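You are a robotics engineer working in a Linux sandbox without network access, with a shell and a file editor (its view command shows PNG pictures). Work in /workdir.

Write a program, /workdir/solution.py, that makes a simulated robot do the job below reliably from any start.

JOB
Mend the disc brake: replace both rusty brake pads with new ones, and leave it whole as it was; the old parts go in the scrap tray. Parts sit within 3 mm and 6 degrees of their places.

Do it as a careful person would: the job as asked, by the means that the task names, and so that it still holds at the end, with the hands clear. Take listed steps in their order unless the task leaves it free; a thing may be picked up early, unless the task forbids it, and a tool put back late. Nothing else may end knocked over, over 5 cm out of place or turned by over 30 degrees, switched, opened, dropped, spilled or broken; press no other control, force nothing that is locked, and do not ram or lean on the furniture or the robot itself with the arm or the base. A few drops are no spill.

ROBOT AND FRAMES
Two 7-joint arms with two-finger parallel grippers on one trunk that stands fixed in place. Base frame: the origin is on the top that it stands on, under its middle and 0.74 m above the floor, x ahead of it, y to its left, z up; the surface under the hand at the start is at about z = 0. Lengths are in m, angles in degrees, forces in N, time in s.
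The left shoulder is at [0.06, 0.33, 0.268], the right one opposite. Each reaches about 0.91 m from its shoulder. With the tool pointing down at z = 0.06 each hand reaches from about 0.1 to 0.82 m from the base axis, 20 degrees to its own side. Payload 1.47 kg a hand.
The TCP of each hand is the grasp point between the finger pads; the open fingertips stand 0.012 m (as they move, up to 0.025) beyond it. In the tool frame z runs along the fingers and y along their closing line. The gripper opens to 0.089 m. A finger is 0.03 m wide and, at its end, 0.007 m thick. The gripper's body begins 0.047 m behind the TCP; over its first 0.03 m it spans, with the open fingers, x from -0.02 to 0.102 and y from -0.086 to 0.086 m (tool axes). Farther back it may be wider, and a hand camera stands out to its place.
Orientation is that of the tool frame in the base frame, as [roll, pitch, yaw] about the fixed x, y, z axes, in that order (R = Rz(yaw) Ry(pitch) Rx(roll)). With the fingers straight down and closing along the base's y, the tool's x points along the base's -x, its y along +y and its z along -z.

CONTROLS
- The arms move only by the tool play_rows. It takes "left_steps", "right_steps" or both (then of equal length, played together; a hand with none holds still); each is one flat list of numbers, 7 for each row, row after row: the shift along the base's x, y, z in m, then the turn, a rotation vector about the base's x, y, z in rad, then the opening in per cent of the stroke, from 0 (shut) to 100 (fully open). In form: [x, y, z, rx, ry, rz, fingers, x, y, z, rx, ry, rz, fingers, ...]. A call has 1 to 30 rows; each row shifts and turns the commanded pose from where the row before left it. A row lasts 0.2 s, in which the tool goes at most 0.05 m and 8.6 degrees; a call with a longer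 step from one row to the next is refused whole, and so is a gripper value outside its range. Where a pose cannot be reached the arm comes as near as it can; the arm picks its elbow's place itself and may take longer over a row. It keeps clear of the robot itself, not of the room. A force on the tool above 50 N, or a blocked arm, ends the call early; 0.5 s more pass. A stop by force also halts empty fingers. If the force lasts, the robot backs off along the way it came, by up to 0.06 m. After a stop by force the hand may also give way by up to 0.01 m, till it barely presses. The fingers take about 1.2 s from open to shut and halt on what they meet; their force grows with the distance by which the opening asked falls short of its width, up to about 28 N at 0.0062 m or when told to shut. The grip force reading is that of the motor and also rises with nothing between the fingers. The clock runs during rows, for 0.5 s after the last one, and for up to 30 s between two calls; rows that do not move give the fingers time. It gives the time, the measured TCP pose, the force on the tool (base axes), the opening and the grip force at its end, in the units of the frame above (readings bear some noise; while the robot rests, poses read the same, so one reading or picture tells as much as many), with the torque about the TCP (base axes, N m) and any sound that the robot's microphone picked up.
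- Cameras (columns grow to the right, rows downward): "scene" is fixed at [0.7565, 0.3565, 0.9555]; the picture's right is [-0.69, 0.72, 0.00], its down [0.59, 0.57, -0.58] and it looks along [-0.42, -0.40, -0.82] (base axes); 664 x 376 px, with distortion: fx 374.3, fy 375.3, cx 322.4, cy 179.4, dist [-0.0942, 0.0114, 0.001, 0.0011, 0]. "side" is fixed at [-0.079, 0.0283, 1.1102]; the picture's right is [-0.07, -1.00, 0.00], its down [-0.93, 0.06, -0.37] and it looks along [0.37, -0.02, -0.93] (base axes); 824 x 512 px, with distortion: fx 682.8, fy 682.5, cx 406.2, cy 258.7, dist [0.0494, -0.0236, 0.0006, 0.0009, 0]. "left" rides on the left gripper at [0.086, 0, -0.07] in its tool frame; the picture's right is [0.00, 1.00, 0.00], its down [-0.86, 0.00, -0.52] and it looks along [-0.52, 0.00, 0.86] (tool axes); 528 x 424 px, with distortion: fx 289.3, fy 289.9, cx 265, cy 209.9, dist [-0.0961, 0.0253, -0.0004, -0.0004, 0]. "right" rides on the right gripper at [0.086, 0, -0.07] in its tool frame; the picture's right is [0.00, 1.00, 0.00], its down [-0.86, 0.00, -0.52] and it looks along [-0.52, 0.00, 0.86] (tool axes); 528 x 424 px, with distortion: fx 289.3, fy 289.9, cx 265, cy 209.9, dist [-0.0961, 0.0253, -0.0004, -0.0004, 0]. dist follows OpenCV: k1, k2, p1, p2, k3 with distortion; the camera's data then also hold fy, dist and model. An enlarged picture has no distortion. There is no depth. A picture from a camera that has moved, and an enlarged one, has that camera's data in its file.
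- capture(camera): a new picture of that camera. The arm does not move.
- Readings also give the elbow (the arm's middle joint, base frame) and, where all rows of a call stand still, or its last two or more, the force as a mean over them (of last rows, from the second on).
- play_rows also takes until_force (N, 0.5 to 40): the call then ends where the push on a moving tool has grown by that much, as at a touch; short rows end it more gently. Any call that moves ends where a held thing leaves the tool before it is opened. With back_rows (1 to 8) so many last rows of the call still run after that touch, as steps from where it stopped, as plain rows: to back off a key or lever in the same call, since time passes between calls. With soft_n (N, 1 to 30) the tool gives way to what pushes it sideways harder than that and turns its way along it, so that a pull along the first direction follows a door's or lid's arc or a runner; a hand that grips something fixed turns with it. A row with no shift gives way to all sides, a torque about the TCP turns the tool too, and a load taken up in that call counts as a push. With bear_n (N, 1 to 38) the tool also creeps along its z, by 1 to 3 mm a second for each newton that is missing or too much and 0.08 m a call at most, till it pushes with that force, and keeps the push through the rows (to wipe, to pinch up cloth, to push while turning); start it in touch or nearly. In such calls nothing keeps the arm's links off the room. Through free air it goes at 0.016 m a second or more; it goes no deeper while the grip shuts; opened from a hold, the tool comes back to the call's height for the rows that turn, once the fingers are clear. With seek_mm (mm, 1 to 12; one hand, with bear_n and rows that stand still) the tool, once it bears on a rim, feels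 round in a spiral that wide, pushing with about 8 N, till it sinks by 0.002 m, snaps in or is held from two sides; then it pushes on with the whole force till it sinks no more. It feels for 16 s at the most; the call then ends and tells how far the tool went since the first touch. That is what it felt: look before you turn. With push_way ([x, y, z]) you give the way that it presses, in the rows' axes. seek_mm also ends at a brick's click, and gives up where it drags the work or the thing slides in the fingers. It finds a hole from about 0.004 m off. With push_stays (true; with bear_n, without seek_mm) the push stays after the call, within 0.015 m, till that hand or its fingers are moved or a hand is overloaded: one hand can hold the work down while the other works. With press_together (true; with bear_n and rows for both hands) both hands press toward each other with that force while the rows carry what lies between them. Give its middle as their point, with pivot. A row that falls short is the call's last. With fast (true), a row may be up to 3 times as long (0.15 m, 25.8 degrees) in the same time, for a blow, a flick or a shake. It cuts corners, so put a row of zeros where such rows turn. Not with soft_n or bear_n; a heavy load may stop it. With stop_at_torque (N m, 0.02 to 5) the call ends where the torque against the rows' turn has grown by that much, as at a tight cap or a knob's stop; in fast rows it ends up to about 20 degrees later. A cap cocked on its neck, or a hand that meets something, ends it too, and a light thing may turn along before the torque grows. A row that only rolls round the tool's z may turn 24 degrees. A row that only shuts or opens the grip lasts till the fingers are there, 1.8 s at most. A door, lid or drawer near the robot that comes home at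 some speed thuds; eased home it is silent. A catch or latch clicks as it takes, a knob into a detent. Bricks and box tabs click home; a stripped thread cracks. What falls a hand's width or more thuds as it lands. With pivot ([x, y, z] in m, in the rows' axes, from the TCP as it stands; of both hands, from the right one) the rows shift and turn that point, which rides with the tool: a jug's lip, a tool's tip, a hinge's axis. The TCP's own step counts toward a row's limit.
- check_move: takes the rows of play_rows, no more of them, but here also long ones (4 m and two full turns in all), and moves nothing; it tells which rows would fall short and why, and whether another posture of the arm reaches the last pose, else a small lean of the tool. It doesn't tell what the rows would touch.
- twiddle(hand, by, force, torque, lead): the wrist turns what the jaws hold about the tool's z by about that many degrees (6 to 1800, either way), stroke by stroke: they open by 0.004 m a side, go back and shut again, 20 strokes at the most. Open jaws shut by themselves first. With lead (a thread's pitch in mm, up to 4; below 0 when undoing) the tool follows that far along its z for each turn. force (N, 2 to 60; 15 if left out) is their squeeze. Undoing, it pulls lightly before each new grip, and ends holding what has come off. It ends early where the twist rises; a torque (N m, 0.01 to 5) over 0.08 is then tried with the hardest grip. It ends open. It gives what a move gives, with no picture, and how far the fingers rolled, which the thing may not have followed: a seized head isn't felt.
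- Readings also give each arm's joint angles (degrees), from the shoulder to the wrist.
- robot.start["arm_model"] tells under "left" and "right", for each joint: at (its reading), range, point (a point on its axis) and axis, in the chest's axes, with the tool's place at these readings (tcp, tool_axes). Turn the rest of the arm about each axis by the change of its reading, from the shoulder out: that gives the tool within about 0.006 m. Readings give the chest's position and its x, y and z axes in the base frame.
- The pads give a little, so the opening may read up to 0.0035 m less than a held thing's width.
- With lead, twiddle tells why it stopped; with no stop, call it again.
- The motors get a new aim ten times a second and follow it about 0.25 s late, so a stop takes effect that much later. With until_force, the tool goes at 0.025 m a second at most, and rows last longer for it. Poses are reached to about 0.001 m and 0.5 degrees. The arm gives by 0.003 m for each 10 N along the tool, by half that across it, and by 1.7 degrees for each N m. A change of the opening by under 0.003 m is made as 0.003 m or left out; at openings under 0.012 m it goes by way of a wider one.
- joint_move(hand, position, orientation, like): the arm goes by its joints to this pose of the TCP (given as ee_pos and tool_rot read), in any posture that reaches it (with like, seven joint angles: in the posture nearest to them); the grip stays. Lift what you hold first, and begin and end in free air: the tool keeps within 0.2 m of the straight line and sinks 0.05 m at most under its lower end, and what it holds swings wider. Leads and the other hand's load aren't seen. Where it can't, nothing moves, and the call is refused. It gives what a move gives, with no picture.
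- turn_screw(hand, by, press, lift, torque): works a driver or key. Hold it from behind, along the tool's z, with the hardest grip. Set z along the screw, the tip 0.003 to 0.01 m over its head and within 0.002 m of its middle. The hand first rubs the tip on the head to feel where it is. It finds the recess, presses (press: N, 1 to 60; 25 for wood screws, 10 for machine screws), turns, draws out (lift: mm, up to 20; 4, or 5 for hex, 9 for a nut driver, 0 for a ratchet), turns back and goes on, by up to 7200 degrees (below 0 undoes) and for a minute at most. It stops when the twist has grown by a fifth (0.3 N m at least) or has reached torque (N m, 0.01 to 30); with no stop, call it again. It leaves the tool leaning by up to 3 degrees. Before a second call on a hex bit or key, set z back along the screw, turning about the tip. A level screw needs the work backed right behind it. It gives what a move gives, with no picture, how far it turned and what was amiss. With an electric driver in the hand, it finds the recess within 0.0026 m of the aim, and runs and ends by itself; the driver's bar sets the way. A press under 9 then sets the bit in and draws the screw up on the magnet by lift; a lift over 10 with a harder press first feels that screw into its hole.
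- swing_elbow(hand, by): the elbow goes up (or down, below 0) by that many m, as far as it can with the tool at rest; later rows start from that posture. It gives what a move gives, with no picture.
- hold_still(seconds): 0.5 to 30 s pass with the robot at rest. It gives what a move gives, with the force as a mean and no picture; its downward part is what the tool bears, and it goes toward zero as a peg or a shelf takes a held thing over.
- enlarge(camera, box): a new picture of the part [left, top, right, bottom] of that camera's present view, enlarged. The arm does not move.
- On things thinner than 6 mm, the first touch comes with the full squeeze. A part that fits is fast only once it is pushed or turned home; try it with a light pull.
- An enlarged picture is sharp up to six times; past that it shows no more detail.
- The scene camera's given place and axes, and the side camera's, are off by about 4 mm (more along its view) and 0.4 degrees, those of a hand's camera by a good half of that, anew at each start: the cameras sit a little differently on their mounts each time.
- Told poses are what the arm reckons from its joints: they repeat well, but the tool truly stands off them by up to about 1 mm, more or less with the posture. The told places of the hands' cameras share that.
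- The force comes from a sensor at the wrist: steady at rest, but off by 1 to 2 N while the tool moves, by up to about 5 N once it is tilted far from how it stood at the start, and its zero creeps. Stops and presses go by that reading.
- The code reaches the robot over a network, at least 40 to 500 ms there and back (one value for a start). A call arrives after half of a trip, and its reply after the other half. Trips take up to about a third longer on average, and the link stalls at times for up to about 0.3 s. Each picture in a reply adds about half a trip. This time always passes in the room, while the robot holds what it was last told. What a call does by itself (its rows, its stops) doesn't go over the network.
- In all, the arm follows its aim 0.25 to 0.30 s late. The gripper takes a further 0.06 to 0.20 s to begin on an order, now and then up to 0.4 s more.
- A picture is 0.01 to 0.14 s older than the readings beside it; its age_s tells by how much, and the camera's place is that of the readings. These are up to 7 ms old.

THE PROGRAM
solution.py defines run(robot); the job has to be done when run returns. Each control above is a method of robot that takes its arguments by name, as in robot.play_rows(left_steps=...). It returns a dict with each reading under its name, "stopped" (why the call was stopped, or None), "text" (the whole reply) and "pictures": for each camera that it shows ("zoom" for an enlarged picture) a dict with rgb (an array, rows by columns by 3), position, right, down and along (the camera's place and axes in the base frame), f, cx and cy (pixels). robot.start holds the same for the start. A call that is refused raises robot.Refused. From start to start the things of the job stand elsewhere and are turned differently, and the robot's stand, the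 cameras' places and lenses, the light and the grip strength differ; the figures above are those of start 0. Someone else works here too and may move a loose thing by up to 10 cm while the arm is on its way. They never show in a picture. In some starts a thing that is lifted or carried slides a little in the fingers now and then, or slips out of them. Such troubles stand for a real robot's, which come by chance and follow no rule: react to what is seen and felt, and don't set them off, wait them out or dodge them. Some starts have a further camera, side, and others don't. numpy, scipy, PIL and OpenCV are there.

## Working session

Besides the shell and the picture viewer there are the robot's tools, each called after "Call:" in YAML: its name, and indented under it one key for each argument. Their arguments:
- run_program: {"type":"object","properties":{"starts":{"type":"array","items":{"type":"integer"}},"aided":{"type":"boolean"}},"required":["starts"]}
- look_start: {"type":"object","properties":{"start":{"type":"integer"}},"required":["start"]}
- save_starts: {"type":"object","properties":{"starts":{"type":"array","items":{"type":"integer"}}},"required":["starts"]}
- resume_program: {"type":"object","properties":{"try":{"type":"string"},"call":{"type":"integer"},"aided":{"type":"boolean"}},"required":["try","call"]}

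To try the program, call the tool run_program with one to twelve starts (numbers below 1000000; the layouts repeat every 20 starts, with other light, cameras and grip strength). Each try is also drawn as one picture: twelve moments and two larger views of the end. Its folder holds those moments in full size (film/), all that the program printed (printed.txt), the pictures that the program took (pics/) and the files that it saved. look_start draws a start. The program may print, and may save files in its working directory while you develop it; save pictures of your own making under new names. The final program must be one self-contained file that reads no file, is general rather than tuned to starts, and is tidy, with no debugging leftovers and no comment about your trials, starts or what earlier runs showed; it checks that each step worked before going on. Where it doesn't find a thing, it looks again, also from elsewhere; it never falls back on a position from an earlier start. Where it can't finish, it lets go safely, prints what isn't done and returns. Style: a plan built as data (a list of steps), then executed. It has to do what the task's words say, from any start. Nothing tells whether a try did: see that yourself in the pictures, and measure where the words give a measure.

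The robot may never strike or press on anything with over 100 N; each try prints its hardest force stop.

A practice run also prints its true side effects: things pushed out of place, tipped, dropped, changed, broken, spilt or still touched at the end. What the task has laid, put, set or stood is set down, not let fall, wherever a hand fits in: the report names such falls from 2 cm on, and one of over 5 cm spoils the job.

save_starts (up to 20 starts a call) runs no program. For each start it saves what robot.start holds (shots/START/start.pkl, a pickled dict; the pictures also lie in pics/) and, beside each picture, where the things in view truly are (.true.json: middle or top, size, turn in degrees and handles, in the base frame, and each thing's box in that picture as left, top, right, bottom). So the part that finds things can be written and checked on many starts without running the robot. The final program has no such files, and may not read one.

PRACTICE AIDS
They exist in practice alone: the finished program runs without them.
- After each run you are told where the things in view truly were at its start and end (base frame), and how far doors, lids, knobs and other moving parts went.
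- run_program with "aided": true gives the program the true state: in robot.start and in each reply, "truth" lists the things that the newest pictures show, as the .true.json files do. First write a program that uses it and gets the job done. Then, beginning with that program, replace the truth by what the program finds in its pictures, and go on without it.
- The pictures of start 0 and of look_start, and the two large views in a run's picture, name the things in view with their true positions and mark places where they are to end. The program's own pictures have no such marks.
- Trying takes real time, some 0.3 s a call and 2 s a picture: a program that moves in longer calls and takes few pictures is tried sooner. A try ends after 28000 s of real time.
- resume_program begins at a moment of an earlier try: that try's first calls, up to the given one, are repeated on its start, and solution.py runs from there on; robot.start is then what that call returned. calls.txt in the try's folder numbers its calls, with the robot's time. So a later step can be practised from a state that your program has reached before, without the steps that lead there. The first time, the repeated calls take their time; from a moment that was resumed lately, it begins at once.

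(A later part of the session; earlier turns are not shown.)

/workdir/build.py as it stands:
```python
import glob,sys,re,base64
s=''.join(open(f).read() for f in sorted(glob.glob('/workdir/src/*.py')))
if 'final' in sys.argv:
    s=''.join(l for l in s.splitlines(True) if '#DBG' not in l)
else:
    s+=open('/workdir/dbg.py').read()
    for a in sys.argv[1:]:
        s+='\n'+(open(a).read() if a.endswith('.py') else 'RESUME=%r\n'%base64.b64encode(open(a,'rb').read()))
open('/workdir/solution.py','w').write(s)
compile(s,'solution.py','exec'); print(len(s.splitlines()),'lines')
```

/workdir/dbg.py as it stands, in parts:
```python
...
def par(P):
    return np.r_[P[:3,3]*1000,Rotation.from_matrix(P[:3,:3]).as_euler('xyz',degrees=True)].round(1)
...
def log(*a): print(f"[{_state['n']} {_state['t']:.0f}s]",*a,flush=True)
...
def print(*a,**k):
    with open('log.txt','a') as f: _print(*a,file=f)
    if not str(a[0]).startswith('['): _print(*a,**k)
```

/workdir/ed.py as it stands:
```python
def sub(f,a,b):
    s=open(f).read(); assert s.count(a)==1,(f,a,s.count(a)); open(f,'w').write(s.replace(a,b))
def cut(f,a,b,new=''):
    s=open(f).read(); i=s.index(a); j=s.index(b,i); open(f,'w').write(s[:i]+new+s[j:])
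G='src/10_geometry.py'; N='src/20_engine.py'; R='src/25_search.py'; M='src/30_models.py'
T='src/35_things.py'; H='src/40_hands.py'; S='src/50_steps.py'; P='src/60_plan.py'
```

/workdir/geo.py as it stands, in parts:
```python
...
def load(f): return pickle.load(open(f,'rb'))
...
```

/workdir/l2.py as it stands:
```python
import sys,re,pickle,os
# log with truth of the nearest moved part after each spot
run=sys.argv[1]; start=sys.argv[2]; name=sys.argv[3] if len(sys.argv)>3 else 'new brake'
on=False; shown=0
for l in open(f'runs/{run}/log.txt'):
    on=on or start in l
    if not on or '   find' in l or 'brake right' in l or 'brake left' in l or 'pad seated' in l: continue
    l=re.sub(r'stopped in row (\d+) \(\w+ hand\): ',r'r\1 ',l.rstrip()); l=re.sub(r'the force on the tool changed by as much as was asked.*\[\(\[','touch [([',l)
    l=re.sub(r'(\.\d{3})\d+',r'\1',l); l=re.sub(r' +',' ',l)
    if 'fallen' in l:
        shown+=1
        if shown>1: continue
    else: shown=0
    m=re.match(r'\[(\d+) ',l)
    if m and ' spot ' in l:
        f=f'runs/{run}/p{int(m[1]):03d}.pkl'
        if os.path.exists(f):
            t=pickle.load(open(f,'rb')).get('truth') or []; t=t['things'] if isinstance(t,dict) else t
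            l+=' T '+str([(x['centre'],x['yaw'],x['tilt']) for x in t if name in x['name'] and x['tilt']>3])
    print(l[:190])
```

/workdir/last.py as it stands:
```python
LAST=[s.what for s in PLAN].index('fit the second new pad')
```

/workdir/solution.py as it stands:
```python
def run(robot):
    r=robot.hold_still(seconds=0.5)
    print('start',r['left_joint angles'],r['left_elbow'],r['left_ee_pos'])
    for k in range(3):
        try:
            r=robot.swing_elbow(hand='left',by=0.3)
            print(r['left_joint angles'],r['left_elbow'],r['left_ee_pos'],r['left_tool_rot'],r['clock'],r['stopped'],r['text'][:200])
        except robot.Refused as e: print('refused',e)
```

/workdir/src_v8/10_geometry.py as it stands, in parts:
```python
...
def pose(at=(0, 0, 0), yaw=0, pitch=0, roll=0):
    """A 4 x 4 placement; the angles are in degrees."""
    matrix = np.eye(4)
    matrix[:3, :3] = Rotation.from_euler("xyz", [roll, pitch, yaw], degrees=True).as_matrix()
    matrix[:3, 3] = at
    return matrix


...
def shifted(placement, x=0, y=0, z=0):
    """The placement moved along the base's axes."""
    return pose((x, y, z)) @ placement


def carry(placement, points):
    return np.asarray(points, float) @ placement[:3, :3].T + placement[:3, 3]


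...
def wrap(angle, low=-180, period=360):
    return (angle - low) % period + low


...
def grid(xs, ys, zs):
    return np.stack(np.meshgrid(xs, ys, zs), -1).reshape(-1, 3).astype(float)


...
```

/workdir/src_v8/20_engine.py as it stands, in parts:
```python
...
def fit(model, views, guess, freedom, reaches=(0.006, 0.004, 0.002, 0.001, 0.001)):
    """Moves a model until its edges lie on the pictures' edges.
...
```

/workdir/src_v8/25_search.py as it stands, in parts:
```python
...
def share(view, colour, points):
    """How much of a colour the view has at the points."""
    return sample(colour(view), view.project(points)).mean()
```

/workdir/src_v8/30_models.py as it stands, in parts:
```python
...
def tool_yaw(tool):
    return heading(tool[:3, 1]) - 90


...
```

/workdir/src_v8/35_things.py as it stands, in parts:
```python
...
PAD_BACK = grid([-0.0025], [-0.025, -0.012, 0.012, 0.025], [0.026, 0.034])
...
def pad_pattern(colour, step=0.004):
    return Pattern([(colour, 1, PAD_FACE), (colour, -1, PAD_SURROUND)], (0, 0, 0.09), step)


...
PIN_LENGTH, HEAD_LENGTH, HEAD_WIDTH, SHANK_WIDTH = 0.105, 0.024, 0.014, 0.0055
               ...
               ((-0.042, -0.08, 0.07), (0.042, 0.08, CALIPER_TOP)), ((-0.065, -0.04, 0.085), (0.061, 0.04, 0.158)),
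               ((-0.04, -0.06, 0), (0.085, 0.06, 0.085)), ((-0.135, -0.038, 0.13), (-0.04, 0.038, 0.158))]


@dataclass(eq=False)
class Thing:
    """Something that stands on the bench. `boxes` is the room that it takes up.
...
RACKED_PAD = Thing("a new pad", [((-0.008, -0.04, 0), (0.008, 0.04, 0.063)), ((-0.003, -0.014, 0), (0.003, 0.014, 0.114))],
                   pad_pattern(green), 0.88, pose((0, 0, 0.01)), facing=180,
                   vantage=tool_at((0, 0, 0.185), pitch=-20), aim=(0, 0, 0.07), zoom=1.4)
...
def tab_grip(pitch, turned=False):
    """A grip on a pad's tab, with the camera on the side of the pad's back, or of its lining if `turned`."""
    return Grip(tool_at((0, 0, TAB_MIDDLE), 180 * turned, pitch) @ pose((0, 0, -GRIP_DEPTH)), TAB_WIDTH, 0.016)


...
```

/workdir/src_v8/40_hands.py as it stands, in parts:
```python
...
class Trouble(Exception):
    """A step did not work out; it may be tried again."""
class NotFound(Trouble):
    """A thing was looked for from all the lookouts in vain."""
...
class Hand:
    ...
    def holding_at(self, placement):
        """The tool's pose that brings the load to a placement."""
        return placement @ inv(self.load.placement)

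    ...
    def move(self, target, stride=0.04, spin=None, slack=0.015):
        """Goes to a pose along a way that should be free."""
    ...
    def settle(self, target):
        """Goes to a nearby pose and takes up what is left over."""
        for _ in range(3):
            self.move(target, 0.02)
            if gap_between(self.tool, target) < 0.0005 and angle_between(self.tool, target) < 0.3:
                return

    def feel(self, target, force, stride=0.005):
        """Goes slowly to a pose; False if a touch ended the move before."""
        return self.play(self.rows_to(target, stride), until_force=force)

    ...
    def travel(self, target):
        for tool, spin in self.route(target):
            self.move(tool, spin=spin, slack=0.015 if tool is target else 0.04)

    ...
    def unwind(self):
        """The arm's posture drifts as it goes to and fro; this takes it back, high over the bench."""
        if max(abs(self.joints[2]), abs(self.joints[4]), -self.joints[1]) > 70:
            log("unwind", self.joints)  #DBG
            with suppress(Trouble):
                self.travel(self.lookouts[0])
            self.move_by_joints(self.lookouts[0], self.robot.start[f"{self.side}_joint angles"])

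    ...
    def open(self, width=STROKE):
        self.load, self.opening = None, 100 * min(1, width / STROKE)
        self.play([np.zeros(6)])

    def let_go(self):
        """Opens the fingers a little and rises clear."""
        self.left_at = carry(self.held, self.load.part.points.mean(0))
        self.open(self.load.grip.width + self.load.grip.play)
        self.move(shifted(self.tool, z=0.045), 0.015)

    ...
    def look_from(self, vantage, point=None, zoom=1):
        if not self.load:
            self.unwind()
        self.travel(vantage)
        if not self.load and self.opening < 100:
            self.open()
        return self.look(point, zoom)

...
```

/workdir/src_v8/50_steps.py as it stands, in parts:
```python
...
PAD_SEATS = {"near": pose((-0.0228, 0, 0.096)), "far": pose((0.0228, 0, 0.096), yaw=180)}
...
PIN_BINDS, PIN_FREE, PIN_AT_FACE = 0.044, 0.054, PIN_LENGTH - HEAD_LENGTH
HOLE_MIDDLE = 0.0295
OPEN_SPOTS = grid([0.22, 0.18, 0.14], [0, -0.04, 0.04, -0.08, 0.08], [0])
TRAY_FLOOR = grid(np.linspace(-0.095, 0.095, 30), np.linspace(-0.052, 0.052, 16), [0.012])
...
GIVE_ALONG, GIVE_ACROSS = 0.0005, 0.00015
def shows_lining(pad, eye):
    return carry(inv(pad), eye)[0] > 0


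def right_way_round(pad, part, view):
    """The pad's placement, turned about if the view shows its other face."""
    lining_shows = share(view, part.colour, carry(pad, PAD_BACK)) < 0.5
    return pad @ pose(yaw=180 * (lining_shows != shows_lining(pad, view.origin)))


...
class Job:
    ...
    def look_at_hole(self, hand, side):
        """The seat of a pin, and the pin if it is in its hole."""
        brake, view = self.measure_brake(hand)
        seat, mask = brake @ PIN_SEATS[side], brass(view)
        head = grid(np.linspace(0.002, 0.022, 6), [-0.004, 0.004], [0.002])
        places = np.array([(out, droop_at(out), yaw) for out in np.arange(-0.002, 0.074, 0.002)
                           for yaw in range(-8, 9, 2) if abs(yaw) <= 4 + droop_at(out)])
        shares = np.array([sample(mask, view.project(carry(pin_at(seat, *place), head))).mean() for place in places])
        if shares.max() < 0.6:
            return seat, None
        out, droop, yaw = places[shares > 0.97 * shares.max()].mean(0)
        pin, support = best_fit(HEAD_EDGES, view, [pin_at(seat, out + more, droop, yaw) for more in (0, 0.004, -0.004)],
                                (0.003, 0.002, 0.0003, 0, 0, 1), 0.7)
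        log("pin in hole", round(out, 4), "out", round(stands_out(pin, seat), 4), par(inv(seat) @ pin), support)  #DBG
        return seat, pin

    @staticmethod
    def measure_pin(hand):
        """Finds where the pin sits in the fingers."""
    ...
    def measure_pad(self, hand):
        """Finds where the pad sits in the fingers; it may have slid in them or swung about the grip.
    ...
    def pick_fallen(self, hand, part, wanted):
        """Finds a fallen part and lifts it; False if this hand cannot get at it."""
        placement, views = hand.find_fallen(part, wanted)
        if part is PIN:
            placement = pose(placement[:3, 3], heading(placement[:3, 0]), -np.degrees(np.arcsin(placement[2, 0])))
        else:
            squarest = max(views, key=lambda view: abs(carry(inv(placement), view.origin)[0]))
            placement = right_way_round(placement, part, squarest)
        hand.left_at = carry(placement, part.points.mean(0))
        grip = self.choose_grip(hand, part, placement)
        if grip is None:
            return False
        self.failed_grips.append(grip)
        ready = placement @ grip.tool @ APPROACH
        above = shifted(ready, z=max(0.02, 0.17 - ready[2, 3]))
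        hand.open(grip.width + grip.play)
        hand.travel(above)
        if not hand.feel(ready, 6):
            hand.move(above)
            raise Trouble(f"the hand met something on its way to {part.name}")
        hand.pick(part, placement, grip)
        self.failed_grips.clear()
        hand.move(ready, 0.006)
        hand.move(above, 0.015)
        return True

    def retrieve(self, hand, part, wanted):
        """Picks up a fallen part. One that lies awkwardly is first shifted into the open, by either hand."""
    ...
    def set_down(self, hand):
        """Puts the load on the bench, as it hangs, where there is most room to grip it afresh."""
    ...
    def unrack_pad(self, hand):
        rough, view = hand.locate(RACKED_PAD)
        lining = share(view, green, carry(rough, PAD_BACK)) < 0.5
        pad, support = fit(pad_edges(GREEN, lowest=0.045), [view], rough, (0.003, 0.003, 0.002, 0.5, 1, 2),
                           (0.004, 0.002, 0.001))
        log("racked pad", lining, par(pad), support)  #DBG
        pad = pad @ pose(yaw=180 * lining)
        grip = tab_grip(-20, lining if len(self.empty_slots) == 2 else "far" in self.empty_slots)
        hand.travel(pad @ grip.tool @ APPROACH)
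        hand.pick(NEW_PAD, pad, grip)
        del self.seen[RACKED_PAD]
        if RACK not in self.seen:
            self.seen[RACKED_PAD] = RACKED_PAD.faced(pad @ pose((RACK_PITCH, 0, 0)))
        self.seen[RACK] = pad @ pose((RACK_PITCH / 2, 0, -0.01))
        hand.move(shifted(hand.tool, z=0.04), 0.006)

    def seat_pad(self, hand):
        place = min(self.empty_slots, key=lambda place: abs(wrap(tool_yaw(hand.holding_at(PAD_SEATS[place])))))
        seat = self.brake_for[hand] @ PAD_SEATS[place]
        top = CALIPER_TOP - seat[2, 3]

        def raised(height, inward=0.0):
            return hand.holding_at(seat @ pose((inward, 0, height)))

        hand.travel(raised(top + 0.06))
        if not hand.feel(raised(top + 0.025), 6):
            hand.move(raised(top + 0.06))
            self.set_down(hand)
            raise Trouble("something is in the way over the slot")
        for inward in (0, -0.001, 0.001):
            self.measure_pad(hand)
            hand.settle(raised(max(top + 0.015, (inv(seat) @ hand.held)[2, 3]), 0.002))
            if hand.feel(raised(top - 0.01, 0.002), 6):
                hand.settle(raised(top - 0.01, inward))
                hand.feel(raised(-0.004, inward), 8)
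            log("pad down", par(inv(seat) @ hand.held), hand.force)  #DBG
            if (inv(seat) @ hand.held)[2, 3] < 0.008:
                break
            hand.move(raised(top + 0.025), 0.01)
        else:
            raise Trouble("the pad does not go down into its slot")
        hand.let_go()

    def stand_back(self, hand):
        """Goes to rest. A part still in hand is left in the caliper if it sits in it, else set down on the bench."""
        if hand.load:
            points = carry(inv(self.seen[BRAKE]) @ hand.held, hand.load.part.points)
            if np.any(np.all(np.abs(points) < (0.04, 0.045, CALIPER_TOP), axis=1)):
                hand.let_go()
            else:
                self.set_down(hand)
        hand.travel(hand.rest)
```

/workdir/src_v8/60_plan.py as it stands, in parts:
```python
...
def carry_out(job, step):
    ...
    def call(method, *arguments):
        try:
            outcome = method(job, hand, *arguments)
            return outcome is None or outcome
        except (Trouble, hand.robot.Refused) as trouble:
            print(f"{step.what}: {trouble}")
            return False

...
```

```bash
cd /workdir && cat > tr.py <<'EOF'
import sys,pickle,glob
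run,name=sys.argv[1:3]; last=None
for f in sorted(glob.glob(f'runs/{run}/p*.pkl'),key=lambda f:int(f.split('/p')[-1][:-4])):
    t=pickle.load(open(f,'rb')).get('truth') or []; t=t['things'] if isinstance(t,dict) else t
    s=[(x['centre'],x['yaw'],x['tilt']) for x in t if name in x['name']]
    if s and s!=last: print(f.split('/')[-1],s); last=s
EOF
python3 tr.py 039_start70 dish; grep -n DROPPED runs/039_start70/log.txt; echo; python3 tr.py 039_start66 dish; grep -n "DROPPED\| grip " runs/039_start66/log.txt | cut -c1-150
cat > jp.py <<'EOF'
import sys,pickle,glob,re
for d in sorted(glob.glob('runs/035_*')):
    for l in open(d+'/log.txt'):
        if 'pad in hand' in l:
            n=int(l[1:].split()[0]); p=pickle.load(open(f'{d}/p{n:03d}.pkl','rb'))
            print(d[5:],n,p['cam'],p['state'][p['cam']+'_joint angles'])
EOF
python3 jp.py
```

```text
p003.pkl [([0.27, -0.34, 0.006], -90.0, 0)]
p170.pkl [([0.22, -0.381, 0.006], -65.0, 0)]
73:[165 217s] DROPPED a rusty pad at [0.36, -0.0749, 0.3446] width 0.0
150:[337 514s] DROPPED a new pad at [0.4068, -0.076, 0.345] width 0.0
242:[524 850s] DROPPED a new pad at [0.3774, -0.0231, 0.3455] width 0.0

p003.pkl [([0.22, -0.29, 0.006], -90.0, 0)]
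p226.pkl [([0.204, -0.347, 0.006], -87.0, 0)]
65:[170 216s] DROPPED a rusty pad at [0.3075, -0.0258, 0.3451] width 0.0
87:[221 291s] DROPPED a rusty pad at [0.3539, -0.0258, 0.3441] width 0.0
121:[266 368s] grip 52 0.028 False [ 164.2 -516.6   36.1  179.9  -14.  -149.8] 0.012621658942807196
144:[334 496s] DROPPED a new pad at [0.3574, -0.0248, 0.3225] width 0.0
173:[353 515s] grip 74 0.028 True [ 372.3  -92.9  199.3 -154.2    0.3  -62.8] 0.003678216452912886
188:[390 577s] grip 27 0.028 False [ 120.8  -51.4   27.2 -179.2    0.2 -154.5] 0.005352105637444945
204:[451 672s] DROPPED a new pad at [0.3533, -0.0279, 0.3449] width 0.0
247:[498 734s] grip 51 0.028 False [ 197.1  497.3   37.4 -179.3    0.7  127.2] 0.015474959358556426
035_start0 157 right [33.1, -10.3, -56.4, 138.4, 18.9, 56.1, -118.5]
035_start0 187 right [33.7, -9.2, -56.4, 137.7, 19.6, 56.7, -118.9]
035_start0 222 left [37.8, 2.0, 17.9, 108.3, -19.3, 60.2, -115.9]
035_start0 252 left [34.6, -3.3, 24.9, 113.8, -18.1, 60.2, -112.5]
035_start10 168 right [2.1, 8.2, -18.6, 121.5, 27.8, 65.1, -130.8]
035_start10 198 right [-4.4, 7.6, -12.1, 122.0, 27.0, 64.3, -129.5]
035_start10 233 left [45.8, 1.7, 9.8, 108.6, -19.3, 59.3, -116.5]
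035_start10 264 left [39.5, -3.1, 20.0, 113.6, -18.4, 60.2, -112.8]
035_start10 271 left [39.6, -3.0, 20.5, 113.4, -19.5, 60.3, -111.8]
035_start10 281 left [39.2, -3.4, 20.8, 113.9, -19.2, 59.9, -111.3]
035_start25 162 right [-29.6, 17.0, 27.5, 110.8, 11.4, 71.1, -136.2]
035_start25 192 right [-31.2, 17.7, 29.4, 110.5, 10.9, 71.1, -135.8]
035_start25 221 left [42.6, -13.8, 4.4, 125.7, -17.0, 55.4, -124.7]
035_start25 254 left [43.4, -19.8, 7.7, 130.9, -15.4, 56.8, -121.6]
035_start26 169 right [13.6, 2.2, -33.1, 128.4, 23.3, 67.0, -137.9]
035_start26 197 right [11.3, 2.4, -31.1, 128.0, 23.3, 67.2, -138.2]
035_start26 230 left [48.7, -11.9, 7.8, 123.3, -17.8, 58.4, -115.7]
035_start26 263 left [47.5, -16.9, 13.7, 127.2, -15.5, 60.0, -112.7]
035_start29 154 right [37.0, 5.4, -49.9, 125.9, 23.9, 70.0, -144.4]
035_start29 184 right [37.7, 5.9, -51.0, 125.5, 23.9, 70.8, -145.5]
035_start29 219 left [65.2, -11.9, -7.3, 122.8, -21.7, 59.6, -113.0]
035_start29 250 left [62.7, -16.3, 0.1, 127.1, -20.3, 61.1, -109.2]
035_start31 162 right [-5.8, 18.6, 1.9, 106.3, 19.8, 72.5, -136.6]
035_start31 193 right [-6.8, 18.3, 3.1, 106.6, 19.6, 72.0, -136.5]
035_start31 226 left [53.5, -13.7, -5.6, 125.4, -19.4, 56.0, -123.3]
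035_start31 256 left [51.8, -19.4, 0.6, 130.5, -18.1, 57.7, -119.5]
035_start31 263 left [51.4, -20.7, 2.2, 130.7, -20.3, 58.0, -117.4]
035_start32 153 right [16.3, 10.3, -31.8, 121.2, 36.3, 58.5, -117.8]
035_start32 181 right [9.7, 8.8, -24.7, 122.4, 34.4, 57.2, -116.4]
035_start32 214 left [38.1, 1.4, 17.5, 109.2, -19.4, 59.3, -116.3]
035_start32 247 left [34.9, -3.6, 24.4, 114.0, -18.0, 59.9, -112.6]
035_start33 164 right [8.5, -15.5, -33.9, 144.8, 15.6, 60.9, -126.6]
035_start33 194 right [10.2, -15.8, -35.0, 145.0, 14.7, 60.9, -126.3]
035_start33 229 left [52.6, -12.4, 4.1, 123.7, -18.4, 58.4, -115.6]
035_start33 260 left [50.7, -16.7, 10.8, 127.2, -16.3, 60.3, -112.0]
```

```bash
cd /workdir && python3 - <<'EOF'
from ed import *
sub(S,'''    lining_shows = share(view, part.colour, carry(pad, PAD_BACK)) < 0.5
    return pad @ pose(yaw=180 * (lining_shows != shows_lining(pad, view.origin)))
''','''    back_on = pad @ pose(yaw=180 * shows_lining(pad, view.origin))
    return back_on @ pose(yaw=180 * (share(view, part.colour, carry(back_on, PAD_BACK)) < 0.5))
''')
sub(H,'''        if not self.load:
            self.unwind()
        self.travel(vantage)
''','''        self.unwind()
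        self.travel(vantage)
''')
sub(S,'''        hand.move(above, 0.015)
        return True
''','''        hand.move(above, 0.015)
        hand.unwind()
        return True
''')
sub(S,'''        hand.travel(raised(top + 0.06))
''','''        hand.unwind()
        hand.travel(raised(top + 0.06))
''')
EOF
python3 l2.py 039_start61 "== fit the first" | grep -v "fallen\|spot" | head -120
```

```text
[280 508s] == fit the first new pad
[282 511s] there 0.0
[282 511s] there 0.0
[284 519s] racked pad True [ 190.8 213.5 10.6 0.2 -0.1 -144.4] 0.954
[298 538s] DROPPED a new pad at [0.391, 0.086, 0.344] width 0.0
[299 548s] LOST a new pad [ 395.2 88.7 245.1 -0.3 0.2 -164.1] the held thing left the tool
fit the first new pad: a new pad slipped out of the fingers
[302 552s] == fit the first new pad
[304 554s] there 0.0
[304 554s] there 0.0
[315 571s] grip 50 0.028 False [ 554.2 -154. 64.9 -179. -6.2 -109.8] 0.001
[323 597s] STOP r15 touch [([0.553, -0.153, 0.067], [0.1, 0.9, 1.0], 0.043)]
[323 597s] touched [-0.2 0.4 -2.8 0.1 0.1 0. ]
fit the first new pad: the fingers met something on their way to a new pad
[328 605s] == fit the first new pad
[330 607s] there 0.0
[330 607s] there 0.0
[341 626s] grip 98 0.028 True [ 547. -172.8 72.4 -179.1 -6.1 -109.9] 0.008
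[372 675s] STOP r13 touch [([0.158, -0.101, 0.082], [0.3, 0.0, -2.6], 0.028)]
[390 697s] grip 51 0.028 False [ 160.1 -98.5 38.2 -179.8 0.7 -109.1] 0.016
[412 749s] pad in hand [ 5.8 -0.6 -1.8 0.3 -3.4 0.1] [388.4 -45.8 203.2 0.2 -10.1 -89.6] tool [ 0.2 1.1 102.9 179.7 3.4 -0.1] 0.731
[417 759s] pad in hand [ 0.4 0.3 -0.2 0.1 -0.5 -0.2] [411.7 75.4 186.6 0.1 -0.5 179.7] tool [ 0.8 0.9 103.1 179.6 3.9 0.1] 0.604
[424 771s] pad down [-1.2 0.5 -1. 0.2 0.2 0. ] [1. 1.2 5. ]
[430 780s] == fit the second new pad
[432 782s] there 0.0
[434 789s] racked pad False [ 252.9 257.5 10.5 0.1 0.1 -144.3] 0.954
[448 808s] DROPPED a new pad at [0.360, 0.075, 0.344] width 0.0
[449 819s] LOST a new pad [365. 76.2 243.7 0.5 0. -0.1] the held thing left the tool
fit the second new pad: a new pad slipped out of the fingers
[452 823s] == fit the second new pad
[454 825s] there 0.0
[458 827s] unwind [144.4, -38.8, -89.7, 90.9, -20.0, 101.9, -122.5]
[460 832s] by joints [ 320.5 219.9 400.3 -179.8 -20. 179.9] [64.4, -25.5, -34.6, 106.6, -3.0, 111.4, -146.2]
[482 868s] unwind [113.6, -32.0, -72.7, 107.3, -13.1, 97.5, -127.2]
[484 872s] by joints [320.4 219.6 399.1 180. -20.2 179.9] [64.5, -25.3, -34.7, 106.7, -3.0, 111.5, -146.2]
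[490 877s] grip 52 0.028 False [ 322.1 321.1 34.2 -174.8 -6. 85.7] 0.009
[510 932s] pad in hand [ 5.1 -1.6 -1.6 -0.5 -4.3 0. ] [386.3 -45.2 203.7 -0.7 -11.3 -89.7] tool [ 2.6 0.7 102.7 -179.5 4.3 -0. ] 0.731
[515 942s] pad in hand [-0.2 -0.5 -0.1 -0. -0.4 0.1] [365.6 76.1 186.8 0.4 -0.2 -0.1] tool [ 3.6 1.1 102.7 -179.5 4.7 -0.1] 0.641
[523 954s] STOP r6 touch [([0.369, 0.075, 0.234], [0.5, -1.2, -2.0], 0.028)]
[524 956s] pad down [-0.5 -1.7 34.6 0. 0.1 0.3] [ 0.1 -0.6 -2.3]
[526 958s] pad in hand [ 1.3 -0.4 -0.4 -0.4 -0.6 -0.5] [367.1 76. 186.8 -0.1 -0.4 -0.2] tool [ 3.3 0.8 103.1 -179.1 5.3 0.4] 0.649
[530 965s] STOP r7 touch [([0.371, 0.076, 0.262], [0.5, -1.3, -0.8], 0.028)]
[531 966s] pad down [ 2.8 -1.1 62.8 -0.5 -0.3 0.1] [ 0.7 -2.5 -0.1]
[533 968s] pad in hand [-0.6 0.3 0.6 0. 0.8 0.3] [365. 77.2 187.1 0.7 1.1 0.4] tool [ 2.4 0.6 102.6 -179.1 4.5 0.2] 0.828
[535 972s] STOP r7 touch [([0.370, 0.076, 0.263], [0.2, -0.8, -1.2], 0.028)]
[536 973s] pad down [ 1.9 -0.6 63.5 -0.2 0.1 -0.2] [ 0.2 -0.7 -1.5]
fit the second new pad: the pad does not go down into its slot
[537 975s] == fit the second new pad
[542 981s] pad in hand [ 0.2 -0.2 -0.4 0.2 -0.8 -0.2] [366.4 75.8 186.8 0.4 -0.8 -0.1] tool [ 3.8 1.1 102.9 -179.2 5.3 0.3] 0.649
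[546 988s] STOP r7 touch [([0.372, 0.075, 0.263], [0.5, -1.0, -0.7], 0.028)]
[547 989s] pad down [ 2.9 -1.3 63. -0. -0.4 -0.2] [ 0.9 -2. 0. ]
[549 990s] pad in hand [ 0.1 0.4 -0.3 0. 0.1 -0. ] [365.5 77.6 185.7 0.3 0.4 0. ] tool [ 3.5 0.8 103.2 -179.3 5.2 0.4] 0.649
[557 1003s] STOP r5 touch [([0.368, 0.075, 0.241], [-0.1, -1.1, -2.2], 0.028)]
[558 1004s] pad down [-0.8 -1.9 41.6 -0.4 -0.2 0.3] [-0.1 -0.5 -2.3]
[560 1006s] pad in hand [ 2.1 -0.2 -0. -0. -1.3 -0.4] [368.1 76. 187.1 0.2 -1.1 -0.6] tool [ 3.8 0.9 103.2 -179.2 6.5 0.8] 0.641
[564 1013s] STOP r7 touch [([0.372, 0.077, 0.264], [-0.1, -0.1, -2.4], 0.028)]
[565 1014s] pad down [ 2.7 0.9 64.2 0.2 -0.2 0. ] [-0.1 -0.1 -2.4]
fit the second new pad: the pad does not go down into its slot
[566 1016s] == fit the second new pad
[571 1022s] pad in hand [-1.6 0.9 0.7 0.6 1.2 0.1] [364.2 77.9 186.9 1.1 1.2 -0.3] tool [ 3.2 1.1 102.6 -179.9 5.3 0.6] 0.917
[575 1028s] STOP r7 touch [([0.371, 0.075, 0.262], [0.2, -0.6, -0.9], 0.028)]
[576 1030s] pad down [ 2.4 -1.5 62.7 -0.4 0.2 -0.1] [-0.4 -2.6 -0.1]
[578 1031s] pad in hand [ 0.6 -0.3 -0.6 -0.2 -0.4 0. ] [366.1 76.9 185.9 0.2 -0.7 -0. ] tool [ 3.4 1.1 103.1 -179.7 5.7 0.6] 0.649
[580 1036s] STOP r7 touch [([0.372, 0.075, 0.262], [0.1, -0.4, -1.2], 0.028)]
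[581 1038s] pad down [ 3. -1.3 62.4 -0.3 -0.3 -0.1] [ 0.8 -2. 0.5]
[583 1039s] pad in hand [-0.2 -0.3 -0.2 -0.1 0. -0. ] [365.8 76.5 186.3 0.2 0.1 -0.1] tool [ 3.5 1.3 103.3 -179.6 5.7 0.7] 0.656
[585 1044s] STOP r7 touch [([0.372, 0.075, 0.262], [0.4, -0.7, -1.5], 0.028)]
[586 1045s] pad down [ 2.1 -1.5 62.2 -0.2 0.1 -0.2] [ 0.8 -2.6 -0.6]
fit the second new pad: the pad does not go down into its slot
[587 1047s] == fit the second new pad
[592 1053s] pad in hand [-0.6 0.1 0.9 -0.1 0.8 0.1] [365.2 76. 188. 0.1 1. -0. ] tool [ 2.7 1. 102.5 -179.6 4.9 0.6] 0.835
[600 1065s] STOP r6 touch [([0.368, 0.074, 0.234], [0.5, -0.7, -2.3], 0.028)]
[601 1066s] pad down [-0.2 -1.7 35. 0.1 0.2 -0. ] [ 0.3 -0.3 -2.3]
[603 1068s] pad in hand [ 1.6 -0.7 -0.5 -0.5 -1.5 -0.1] [367.3 76. 186.5 -0.4 -1.3 -0.1] tool [ 3.7 0.9 102.9 -179.1 6.3 0.7] 0.641
[611 1081s] STOP r8 touch [([0.369, 0.075, 0.228], [0.2, -1.2, -2.6], 0.028)]
[612 1082s] pad down [-0.2 -2.3 28.6 -0.3 -0.1 0.2] [-0.1 -0.9 -2.5]
[614 1085s] pad in hand [ 1.6 0.4 0.4 0.2 -1.1 -0.4] [367.3 76.9 187.1 0.6 -0.8 -0.3] tool [ 4. 0.8 102.4 -179.2 7.4 1.1] 0.664
[618 1092s] STOP r8 touch [([0.372, 0.076, 0.262], [0.7, -0.9, -1.2], 0.028)]
[619 1093s] pad down [ 1.7 -1. 63.2 -0.4 0. -0.4] [ 0.9 -2.4 0. ]
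fit the second new pad: the pad does not go down into its slot
[620 1095s] == fit the second new pad
[625 1101s] pad in hand [-0.2 -0.2 0.3 0.1 0.9 0.1] [365.5 76.1 187.4 0.3 1.1 0. ] tool [ 2.5 1.1 102.2 -179.3 6.5 1. ] 0.880
[633 1113s] STOP r9 touch [([0.368, 0.075, 0.225], [0.4, -0.9, -2.6], 0.028)]
[634 1115s] pad down [ 0.3 -2. 26.4 -0.1 -0.2 0.3] [ 0.3 -0.7 -2.7]
[636 1117s] pad in hand [ 1.2 0.2 -1.6 0. -1.6 -0.5] [367.7 76.3 186.1 0.2 -1.8 -0.6] tool [ 4.3 0.9 103.7 -179.2 8.1 1.5] 0.641
[642 1128s] STOP r10 touch [([0.369, 0.075, 0.218], [0.1, -0.7, -2.5], 0.028)]
[643 1129s] pad down [-0.4 -2.1 17.8 -0.2 0.1 -0. ] [-0.3 -0.6 -2.8]
[645 1132s] pad in hand [ 1.2 -0.2 0.6 -0. 0. -0.1] [366.5 76.8 188.5 0.2 0.1 -0. ] tool [ 3.1 1.1 103.1 -179.2 8. 1.6] 0.895
[652 1143s] STOP r6 touch [([0.370, 0.075, 0.236], [0.0, -0.7, -2.5], 0.028)]
[653 1144s] pad down [ 1.1 -2. 36.8 -0.3 0.1 -0.2] [ 0. -0.5 -2.4]
fit the second new pad: the pad does not go down into its slot
[654 1146s] == fit the second new pad
[659 1152s] pad in hand [-0.2 0.1 1. -0.1 -0. 0. ] [365.1 76.2 187.2 0.2 0. -0. ] tool [ 3.3 1. 102.1 -179.2 8.1 1.6] 0.902
[662 1158s] STOP r8 touch [([0.371, 0.075, 0.262], [0.2, -0.8, -1.3], 0.028)]
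[663 1159s] pad down [ 2.3 -1.5 63.5 -0.3 -0.1 -0.2] [ 0.7 -2.6 -0.3]
[665 1161s] pad in hand [ 0. 0.2 -0.9 0.1 -0.1 0.3] [365.6 76.9 185.8 0.4 0.1 0.7] tool [ 3.5 0.9 103. -179.3 8.2 1.3] 0.708
[671 1170s] STOP r4 touch [([0.368, 0.075, 0.249], [-0.2, -0.6, -2.5], 0.028)]
[672 1172s] pad down [-0.4 -1.9 49.6 -0.3 -0.3 0. ] [-0.4 -0.6 -2.2]
[674 1173s] pad in hand [-2.1 1. -6.3 0.6 1.2 0.5] [364. 77.4 181.3 0.9 1.1 0.6] tool [ 3.4 1.1 109.4 -179.9 7. 0.7] 0.708
[682 1187s] STOP r12 touch [([0.370, 0.075, 0.205], [0.3, -1.0, -2.2], 0.028)]
[683 1189s] pad down [ 1.3 -1.4 -1.4 0. -0.1 -0. ] [ 0.1 -0.3 -2.4]
Done.
```

```bash
cd /workdir && grep -h "pad down" runs/035*/log.txt | cut -c1-120; for r in 035_start10 035_start31; do python3 l2.py $r "== fit the second" | head -16; done; ls runs/039_start61/state*
```

```text
[229 294s] pad down [-0.2  0.4  0.  -0.4  0.  -0. ] [ 2.   1.1 -2.6]
[261 336s] pad down [ 0.7 -0.2 -1.4 -0.1  0.2  0.1] [-0.2  0.4 -2.6]
[239 391s] pad down [-0.4  0.5 -1.   0.1 -0.1  0.2] [-1.7  2.3  1.6]
[269 440s] pad down [ 2.4 -0.2 62.  -0.3 -0.1 -0.1] [ 0.   0.  -2.7]
[279 453s] pad down [-1.9 -0.4 40.2 -0.1  0.1 -0.2] [ 0.   0.1 -2.7]
[288 468s] pad down [ 1.  -0.7 -1.2 -0.   0.  -0.1] [-0.2 -0.1 -2.7]
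[229 345s] pad down [-0.7  0.1 -1.2  0.2  0.1 -0.1] [0.1 1.1 2.4]
[261 393s] pad down [ 0.2 -1.  -2.2 -0.1  0.1 -0.1] [-0.4  1.5  2.7]
[238 386s] pad down [-0.3  0.  -0.5 -0.  -0.3 -0.3] [-0.8  0.1  3.5]
[271 440s] pad down [ 0.9 -0.8 -0.8  0.  -0.3  0.1] [-0.2  2.3  4. ]
[227 324s] pad down [-0.8  0.9 -1.7  0.   0.4 -0. ] [1.7 1.2 1.4]
[258 370s] pad down [-0.  -1.1 -1.2  0.   0.1  0.1] [0.3 2.6 3.6]
[233 346s] pad down [-0.7  0.3 -0.9  0.1 -0.1 -0. ] [-0.1  0.9  4.1]
[261 390s] pad down [ 2.8 -0.3 62.4 -0.   0.1 -0. ] [ 0.2  0.7 -1.8]
[269 402s] pad down [ 0.5 -0.5  4.2 -0.4 -0.1  0.1] [ 5.5  0.7 -2.5]
[222 383s] pad down [-0.4  0.1 -1.2  0.1 -0.2  0.1] [-0.1  0.9  3.1]
[254 440s] pad down [ 0.4 -0.4 -1.5 -0.  -0.1 -0.4] [-0.3 -0.5  2.5]
[235 374s] pad down [-0.3  0.7 -0.9  0.1 -0.2  0. ] [0.8 0.3 3.1]
[268 429s] pad down [ 0.3  0.2 -1.1  0.1 -0.2 -0. ] [2.6 0.8 2.9]
[244 397s] == fit the second new pad
[246 399s] there 0.000
[248 405s] racked pad False [438.1 218.4 8.8 0.3 1.1 177.2] 0.954
[264 433s] pad in hand [-1.7 1.1 -1.5 0.1 0.9 -0.1] [365.3 -73.7 191.1 0.2 0.9 -0.4] tool [ -4. -1.7 102.3 -179.7 20.8 -179.9] 0.882
[268 439s] STOP r4 touch [([0.364, -0.076, 0.261], [0.0, 0.0, -2.9], 0.028)]
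[269 440s] pad down [ 2.4 -0.2 62. -0.3 -0.1 -0.1] [ 0. 0. -2.7]
[271 442s] pad in hand [ 0.7 0.1 0.6 0.2 0.2 -0.1] [366.3 -75.4 192.5 0.5 0.3 -0.5] tool [ -5.2 -1.5 101.6 -179.5 21. -179.7] 0.917
[278 452s] STOP r6 touch [([0.359, -0.076, 0.239], [0.2, 0.3, -2.3], 0.028)]
[279 453s] pad down [-1.9 -0.4 40.2 -0.1 0.1 -0.2] [ 0. 0.1 -2.7]
[281 456s] pad in hand [ 3.3 -0.3 -0.3 -0. -2.8 0.1] [368.8 -75.4 192. 0.1 -2.5 0.1] tool [ -3.5 -1.2 102.2 -179.6 18.2 -179.8] 0.910
[287 466s] STOP r12 touch [([0.363, -0.076, 0.198], [-0.1, 0.0, -1.7], 0.028)]
[288 468s] pad down [ 1. -0.7 -1.2 -0. 0. -0.1] [-0.2 -0.1 -2.7]
[293 474s] == clear the left hand
[294 478s] == start the left pin
[296 482s] pin in hole 0.067 out 0.066 [-66.4 -0.2 -9.9 0. -5.8 -0.2] 0.983
[304 496s] pin in hand [-0.4 -0.3 -0.7 0. 0.4 0.4] [258. -48.4 138.8 -0.1 -5.6 0. ] 1.0
[238 352s] == fit the second new pad
[240 354s] there 0.0
[242 360s] racked pad False [ 281.1 282.7 10.9 0. 0.1 -163.1] 0.954
[256 384s] pad in hand [ -3.5 2. -10.7 0.2 2.9 -0. ] [362.4 26.9 180.9 -0. 2.9 -0.4] tool [ -6.7 -1.4 110.2 -179.9 22.6 -179.6] 0.917
[260 389s] STOP r3 touch [([0.362, 0.024, 0.269], [0.1, -0.3, -2.8], 0.027)]
[261 390s] pad down [ 2.8 -0.3 62.4 -0. 0.1 -0. ] [ 0.2 0.7 -1.8]
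[263 392s] pad in hand [-0.6 -0.2 0.1 0. 0.7 0. ] [364.4 25.8 191.7 0.2 0.9 -0.4] tool [ -7.3 -1.2 110. -179.9 23.3 -179.6] 0.924
[268 401s] STOP r12 touch [([0.358, 0.024, 0.211], [3.2, 1.5, -2.9], 0.027)]
[269 402s] pad down [ 0.5 -0.5 4.2 -0.4 -0.1 0.1] [ 5.5 0.7 -2.5]
[273 407s] == clear the left hand
[274 411s] == start the left pin
[276 415s] pin in hole 0.067 out 0.067 [-66.7 -1.4 -10. 0. -5.8 0.7] 0.725
[286 430s] pin in hand [-0.7 -0.7 -2.9 -0. -0.6 0.1] [258.1 50.7 138.5 -0.1 -6.2 0.8] 1.0
[288 434s] pushed to 0.046 [-4.4 -0.5 -0.4]
[295 446s] worked 8 out 0.027 mm/stroke [4.4 2.2] [-8.2 2.5 -2.6]
[298 451s] unwind [-18.6, -7.4, 73.6, 121.9, 8.7, 60.3, -129.0]
runs/039_start61/state000.pkl
runs/039_start61/state004.pkl
runs/039_start61/state005.pkl
runs/039_start61/state009.pkl
runs/039_start61/state032.pkl
runs/039_start61/state057.pkl
runs/039_start61/state075.pkl
runs/039_start61/state102.pkl
runs/039_start61/state127.pkl
runs/039_start61/state147.pkl
runs/039_start61/state178.pkl
runs/039_start61/state201.pkl
runs/039_start61/state278.pkl
runs/039_start61/state280.pkl
runs/039_start61/state302.pkl
runs/039_start61/state328.pkl
runs/039_start61/state430.pkl
runs/039_start61/state452.pkl
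runs/039_start61/state537.pkl
runs/039_start61/state566.pkl
runs/039_start61/state587.pkl
runs/039_start61/state620.pkl
runs/039_start61/state654.pkl
```

```bash
cd /workdir && python3 - <<'EOF'
from ed import *
cut(S,'''    def seat_pad(self, hand):''','''    def stand_back(self, hand):''','''    def seat_pad(self, hand):
        place = min(self.empty_slots, key=lambda place: abs(wrap(tool_yaw(hand.holding_at(PAD_SEATS[place])))))
        seat = self.brake_for[hand] @ PAD_SEATS[place]
        hand.unwind()
        hand.travel(hand.holding_at(shifted(seat, z=SLOT_DEPTH + 0.06)))
        if not hand.feel(hand.holding_at(shifted(seat, z=SLOT_DEPTH + 0.025)), 6):
            hand.move(hand.holding_at(shifted(seat, z=SLOT_DEPTH + 0.06)))
            self.set_down(hand)
            raise Trouble("something is in the way over the slot")
        for inward, aside in ((0, 0), (-0.001, -0.001), (0.001, 0.001)):
            self.measure_pad(hand)
            if self.lower_pad(hand, seat, inward, aside):
                return hand.let_go()
            hand.move(hand.holding_at(shifted(seat, z=SLOT_DEPTH + 0.025)), 0.01)
        raise Trouble("the pad does not go down into its slot")

    @staticmethod
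    def lower_pad(hand, seat, inward, aside):
        """Lowers the held pad past the caliper's lip, then past the disc, and gives way where it is nudged aside."""
        for x, upper, lower in ((0.002, SLOT_DEPTH + 0.015, SLOT_DEPTH - 0.01), (inward, SLOT_DEPTH - 0.01, -0.004)):
            hand.settle(hand.holding_at(seat @ pose((x, aside, upper))))
            for force in (7, 9, 11):
                free = hand.feel(hand.holding_at(seat @ pose((x, aside, lower))), force)
                _, y, height = (inv(seat) @ hand.held)[:3, 3]
                log("pad down", par(inv(seat) @ hand.held), hand.force)  #DBG
                if free or height < 0.003:
                    break
                aside = y + GIVE_ACROSS * hand.force @ seat[:3, 1]
            else:
                return height < 0.008
        return True

''')
sub(S,'''HOLE_MIDDLE = 0.0295
''','''HOLE_MIDDLE, SLOT_DEPTH = 0.0295, 0.066
''')
EOF
python3 build.py runs/039_start61/state537.pkl last.py
```

```text
1628 lines
```

Call:
resume_program:
  try: "039_start61"
  call: 537
  aided: true

```text
start 61: the program ran to its end; ended at 1012 s after 22 calls; force stops 0; side effects: none; picture: runs/041_start61/film.png
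truly, at the start (base frame, m): new brake pad middle [0.194, 0.218, 0.067], turned -54.0 degrees; new brake pad middle [0.248, 0.256, 0.067], turned 126.0 degrees; retaining pin middle [0.378, 0.103, 0.15], turned -90.0 degrees; retaining pin middle [0.378, 0.047, 0.15], turned -90.0 degrees; rusty brake pad middle [0.372, 0.075, 0.153], turned -90.0 degrees; rusty brake pad middle [0.408, 0.075, 0.153], turned 90.0 degrees; scrap tray inside top [0.496, -0.245, 0.004], turned -107.0 degrees; pad holder middle [0.215, 0.233, 0.014], turned -54.0 degrees
truly, at the end (base frame, m): new brake pad middle [0.408, 0.075, 0.153], turned 90.0 degrees; new brake pad middle [0.371, 0.076, 0.153], turned -90.0 degrees; retaining pin middle [0.31, 0.102, 0.145], turned -88.0 degrees; retaining pin middle [0.31, 0.047, 0.145], turned -88.0 degrees; rusty brake pad middle [0.489, -0.28, 0.012], turned 161.0 degrees; rusty brake pad middle [0.506, -0.229, 0.027], turned -19.0 degrees; scrap tray inside top [0.5, -0.264, 0.004], turned -111.0 degrees; pad holder middle [0.215, 0.233, 0.014], turned -55.0 degrees; pin dish middle [0.27, -0.19, 0.006], turned -90.0 degrees
Done.
```

```bash
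cd /workdir && cut -c1-170 runs/041_start61/log.txt; grep -n "def lower_pad" -A16 src/50_steps.py
```

```text
[537 0s] == fit the second new pad
[542 981s] pad in hand [ 0.1 -0.3 -0.1  0.2 -0.7 -0.2] [366.2  76.7 187.4   0.5  -0.9   0.2] tool [   3.6    1.2  102.7 -179.2    5.2    0.4] 0.6492537313432836
[546 988s]    STOP stopped in row 5 (left hand): the force on the tool changed by as much as was asked; the commanded pose now li [([0.3715, 0.0758, 0.2624], [0.2, -0.1, 
[547 989s] pad down [ 1.6 -1.4 62.9 -0.2  0.1  0. ] [ 0.2 -2.  -1. ]
[548 990s] pad down [ 1.1 -2.3 55.9 -0.1  0.1 -0.1] [ 0.1 -4.1 -1.1]
[552 998s]    STOP stopped in row 13 (left hand): the force on the tool changed by as much as was asked; the commanded pose now l [([0.3695, 0.0749, 0.1993], [2.3, -3.0, 
[553 999s] pad down [ 0.3 -2.4 -0.3 -0.  -0.2 -0.1] [ 2.2 -5.6 -3.3]
[559 1011s]    find the brake [387.  78.   0.   0.   0.   0.] 0.84
[559 1011s]    find the brake [375.   83.1  -0.    0.    0.  -24. ] 0.6
[559 1011s] brake left [388.4  76.6   1.1   0.1   0.    0.1] 1.0
[559 1011s] pad seated near [-0.4  0.5  0.9 -0.  -0.3 -0. ] 0.9333333333333333 1.0
[559 1011s] pad seated far [-0.1 -0.1 -0.4  0.  -0.1  0. ] 0.9666666666666667 1.0
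Done.
458:    def lower_pad(hand, seat, inward, aside):
459-        """Lowers the held pad past the caliper's lip, then past the disc, and gives way where it is nudged aside."""
460-        for x, upper, lower in ((0.002, SLOT_DEPTH + 0.015, SLOT_DEPTH - 0.01), (inward, SLOT_DEPTH - 0.01, -0.004)):
461-            hand.settle(hand.holding_at(seat @ pose((x, aside, upper))))
462-            for force in (7, 9, 11):
463-                free = hand.feel(hand.holding_at(seat @ pose((x, aside, lower))), force)
464-                _, y, height = (inv(seat) @ hand.held)[:3, 3]
465-                log("pad down", par(inv(seat) @ hand.held), hand.force)  #DBG
466-                if free or height < 0.003:
467-                    break
468-                aside = y + GIVE_ACROSS * hand.force @ seat[:3, 1]
469-            else:
470-                return height < 0.008
471-        return True
472-
473-    def stand_back(self, hand):
474-        """Goes to rest. A part still in hand is left in the caliper if it sits in it, else set down on the bench."""
```

```bash
cd /workdir && python3 build.py final && awk 'length>120{print FILENAME": "FNR": "length": "$0}' solution.py; python3 -m pyflakes solution.py 2>&1 | head; python3 - <<'EOF'
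import re,ast
s=open('/workdir/solution.py').read()
t=ast.parse(s)
names=set()
for n in ast.walk(t):
    if isinstance(n,(ast.FunctionDef,ast.ClassDef)): names.add(n.name)
for n in t.body:
    if isinstance(n,ast.Assign):
        for x in ast.walk(n.targets[0]):
            if isinstance(x,ast.Name): names.add(x.id)
    if isinstance(n,(ast.Import,ast.ImportFrom)):
        for a in n.names: names.add(a.asname or a.name)
print([n for n in names if len(re.findall(r'\b'+n+r'\b',s))<2])
# unused locals
for f in ast.walk(t):
    if isinstance(f,ast.FunctionDef):
        st={x.id for x in ast.walk(f) if isinstance(x,ast.Name) and isinstance(x.ctx,ast.Store)}|{a.arg for a in f.args.args}
        ld={x.id for x in ast.walk(f) if isinstance(x,ast.Name) and isinstance(x.ctx,ast.Load)}
        u=st-ld-{'_'}
        if u: print(f.name,u)
EOF
```

```text
1528 lines
solution.py: 446: 123: PIN_POINTS = np.concatenate([grid([0, HEAD_LENGTH], [0], [-0.007]), grid(np.linspace(0.04, PIN_LENGTH, 6), [0], [-0.003])])
solution.py: 513: 123: RACKED_PAD = Thing("a new pad", [((-0.008, -0.04, 0), (0.008, 0.04, 0.063)), ((-0.003, -0.014, 0), (0.003, 0.014, 0.114))],
solution.py: 608: 122:         fits = [(*fit(self.edges, views, placement, self.freedom), score) for placement, score in matches if score > 0.35]
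python3.13: No module named pyflakes
['run']
look_at_hole {'support'}
unrack_pad {'support'}
```

```bash
cd /workdir && grep -h "pin in hole" runs/03[3-9]*/log.txt | awk '{print $NF}' | sort -n | awk '{a[NR]=$1} END{print NR,a[1],a[2],a[3],a[5],a[10],a[int(NR/20)],a[int(NR/2)]}'; grep -h "racked pad" runs/03[0-9]*/log.txt | awk '{print $NF}' | sort -n | awk '{a[NR]=$1} END{print NR,a[1],a[2],a[3],a[5],a[10],a[int(NR/20)],a[int(NR/2)]}'; grep "pin in hole" runs/03[3-9]*/log.txt | awk '$NF<0.55' | cut -c1-170 | head -20;  grep "racked pad" runs/03*/log.txt | awk '$NF<0.8' | cut -c1-170 | head
```

```text
410 0.671875 0.703125 0.703125 0.703125 0.7258064516129032 0.734375 0.9375
51 0.8 0.9454545454545454 0.9454545454545454 0.9454545454545454 0.9454545454545454 0.9454545454545454 0.9545454545454546
```

```bash
cd /workdir && python3 - <<'EOF'
from ed import *
sub(T,'''PIN_POINTS = np.concatenate([grid([0, HEAD_LENGTH], [0], [-0.007]), grid(np.linspace(0.04, PIN_LENGTH, 6), [0], [-0.003])])''',
'''PIN_POINTS = np.concatenate([grid([0, HEAD_LENGTH], [0], [-0.007]),
                             grid(np.linspace(0.04, PIN_LENGTH, 6), [0], [-0.003])])''')
sub(T,'''RACKED_PAD = Thing("a new pad", [((-0.008, -0.04, 0), (0.008, 0.04, 0.063)), ((-0.003, -0.014, 0), (0.003, 0.014, 0.114))],
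                   pad_pattern(green), 0.88, pose((0, 0, 0.01)), facing=180,''',
'''RACKED_PAD = Thing("a new pad", PAD_BOXES, pad_pattern(green), 0.88, pose((0, 0, 0.01)), facing=180,''')
sub(T,'''((-0.135, -0.038, 0.13), (-0.04, 0.038, 0.158))]
''','''((-0.135, -0.038, 0.13), (-0.04, 0.038, 0.158))]
PAD_BOXES = [((-0.008, -0.04, 0), (0.008, 0.04, 0.063)), ((-0.003, -0.014, 0), (0.003, 0.014, 0.114))]
''')
sub(T,'''        fits = [(*fit(self.edges, views, placement, self.freedom), score) for placement, score in matches if score > 0.35]
        fits = sorted(fits, key=lambda entry: -entry[1] - entry[2])
''','''        fits = sorted(((*fit(self.edges, views, placement, self.freedom), score)
                       for placement, score in matches if score > 0.35), key=lambda entry: -entry[1] - entry[2])
''')
sub(S,'''par(inv(seat) @ pin), support)  #DBG
        return seat, pin
''','''par(inv(seat) @ pin), support)  #DBG
        if support < 0.35:
            raise Trouble(f"the {side} pin is not seen clearly")
        return seat, pin
''')
sub(S,'''        pad = pad @ pose(yaw=180 * lining)
        grip = tab_grip(-20''','''        if support < 0.5:
            del self.seen[RACKED_PAD]
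            raise NotFound("no new pad stands squarely in the holder")
        pad = pad @ pose(yaw=180 * lining)
        grip = tab_grip(-20''')
sub(P,'except (Trouble, hand.robot.Refused) as trouble','except (Trouble, hand.robot.Refused, ValueError) as trouble')
EOF
python3 build.py final && awk 'length>120' solution.py; cp solution.py final_v1.py; grep -n "log(\|DBG\|par(" solution.py
```

```text
1534 lines
```

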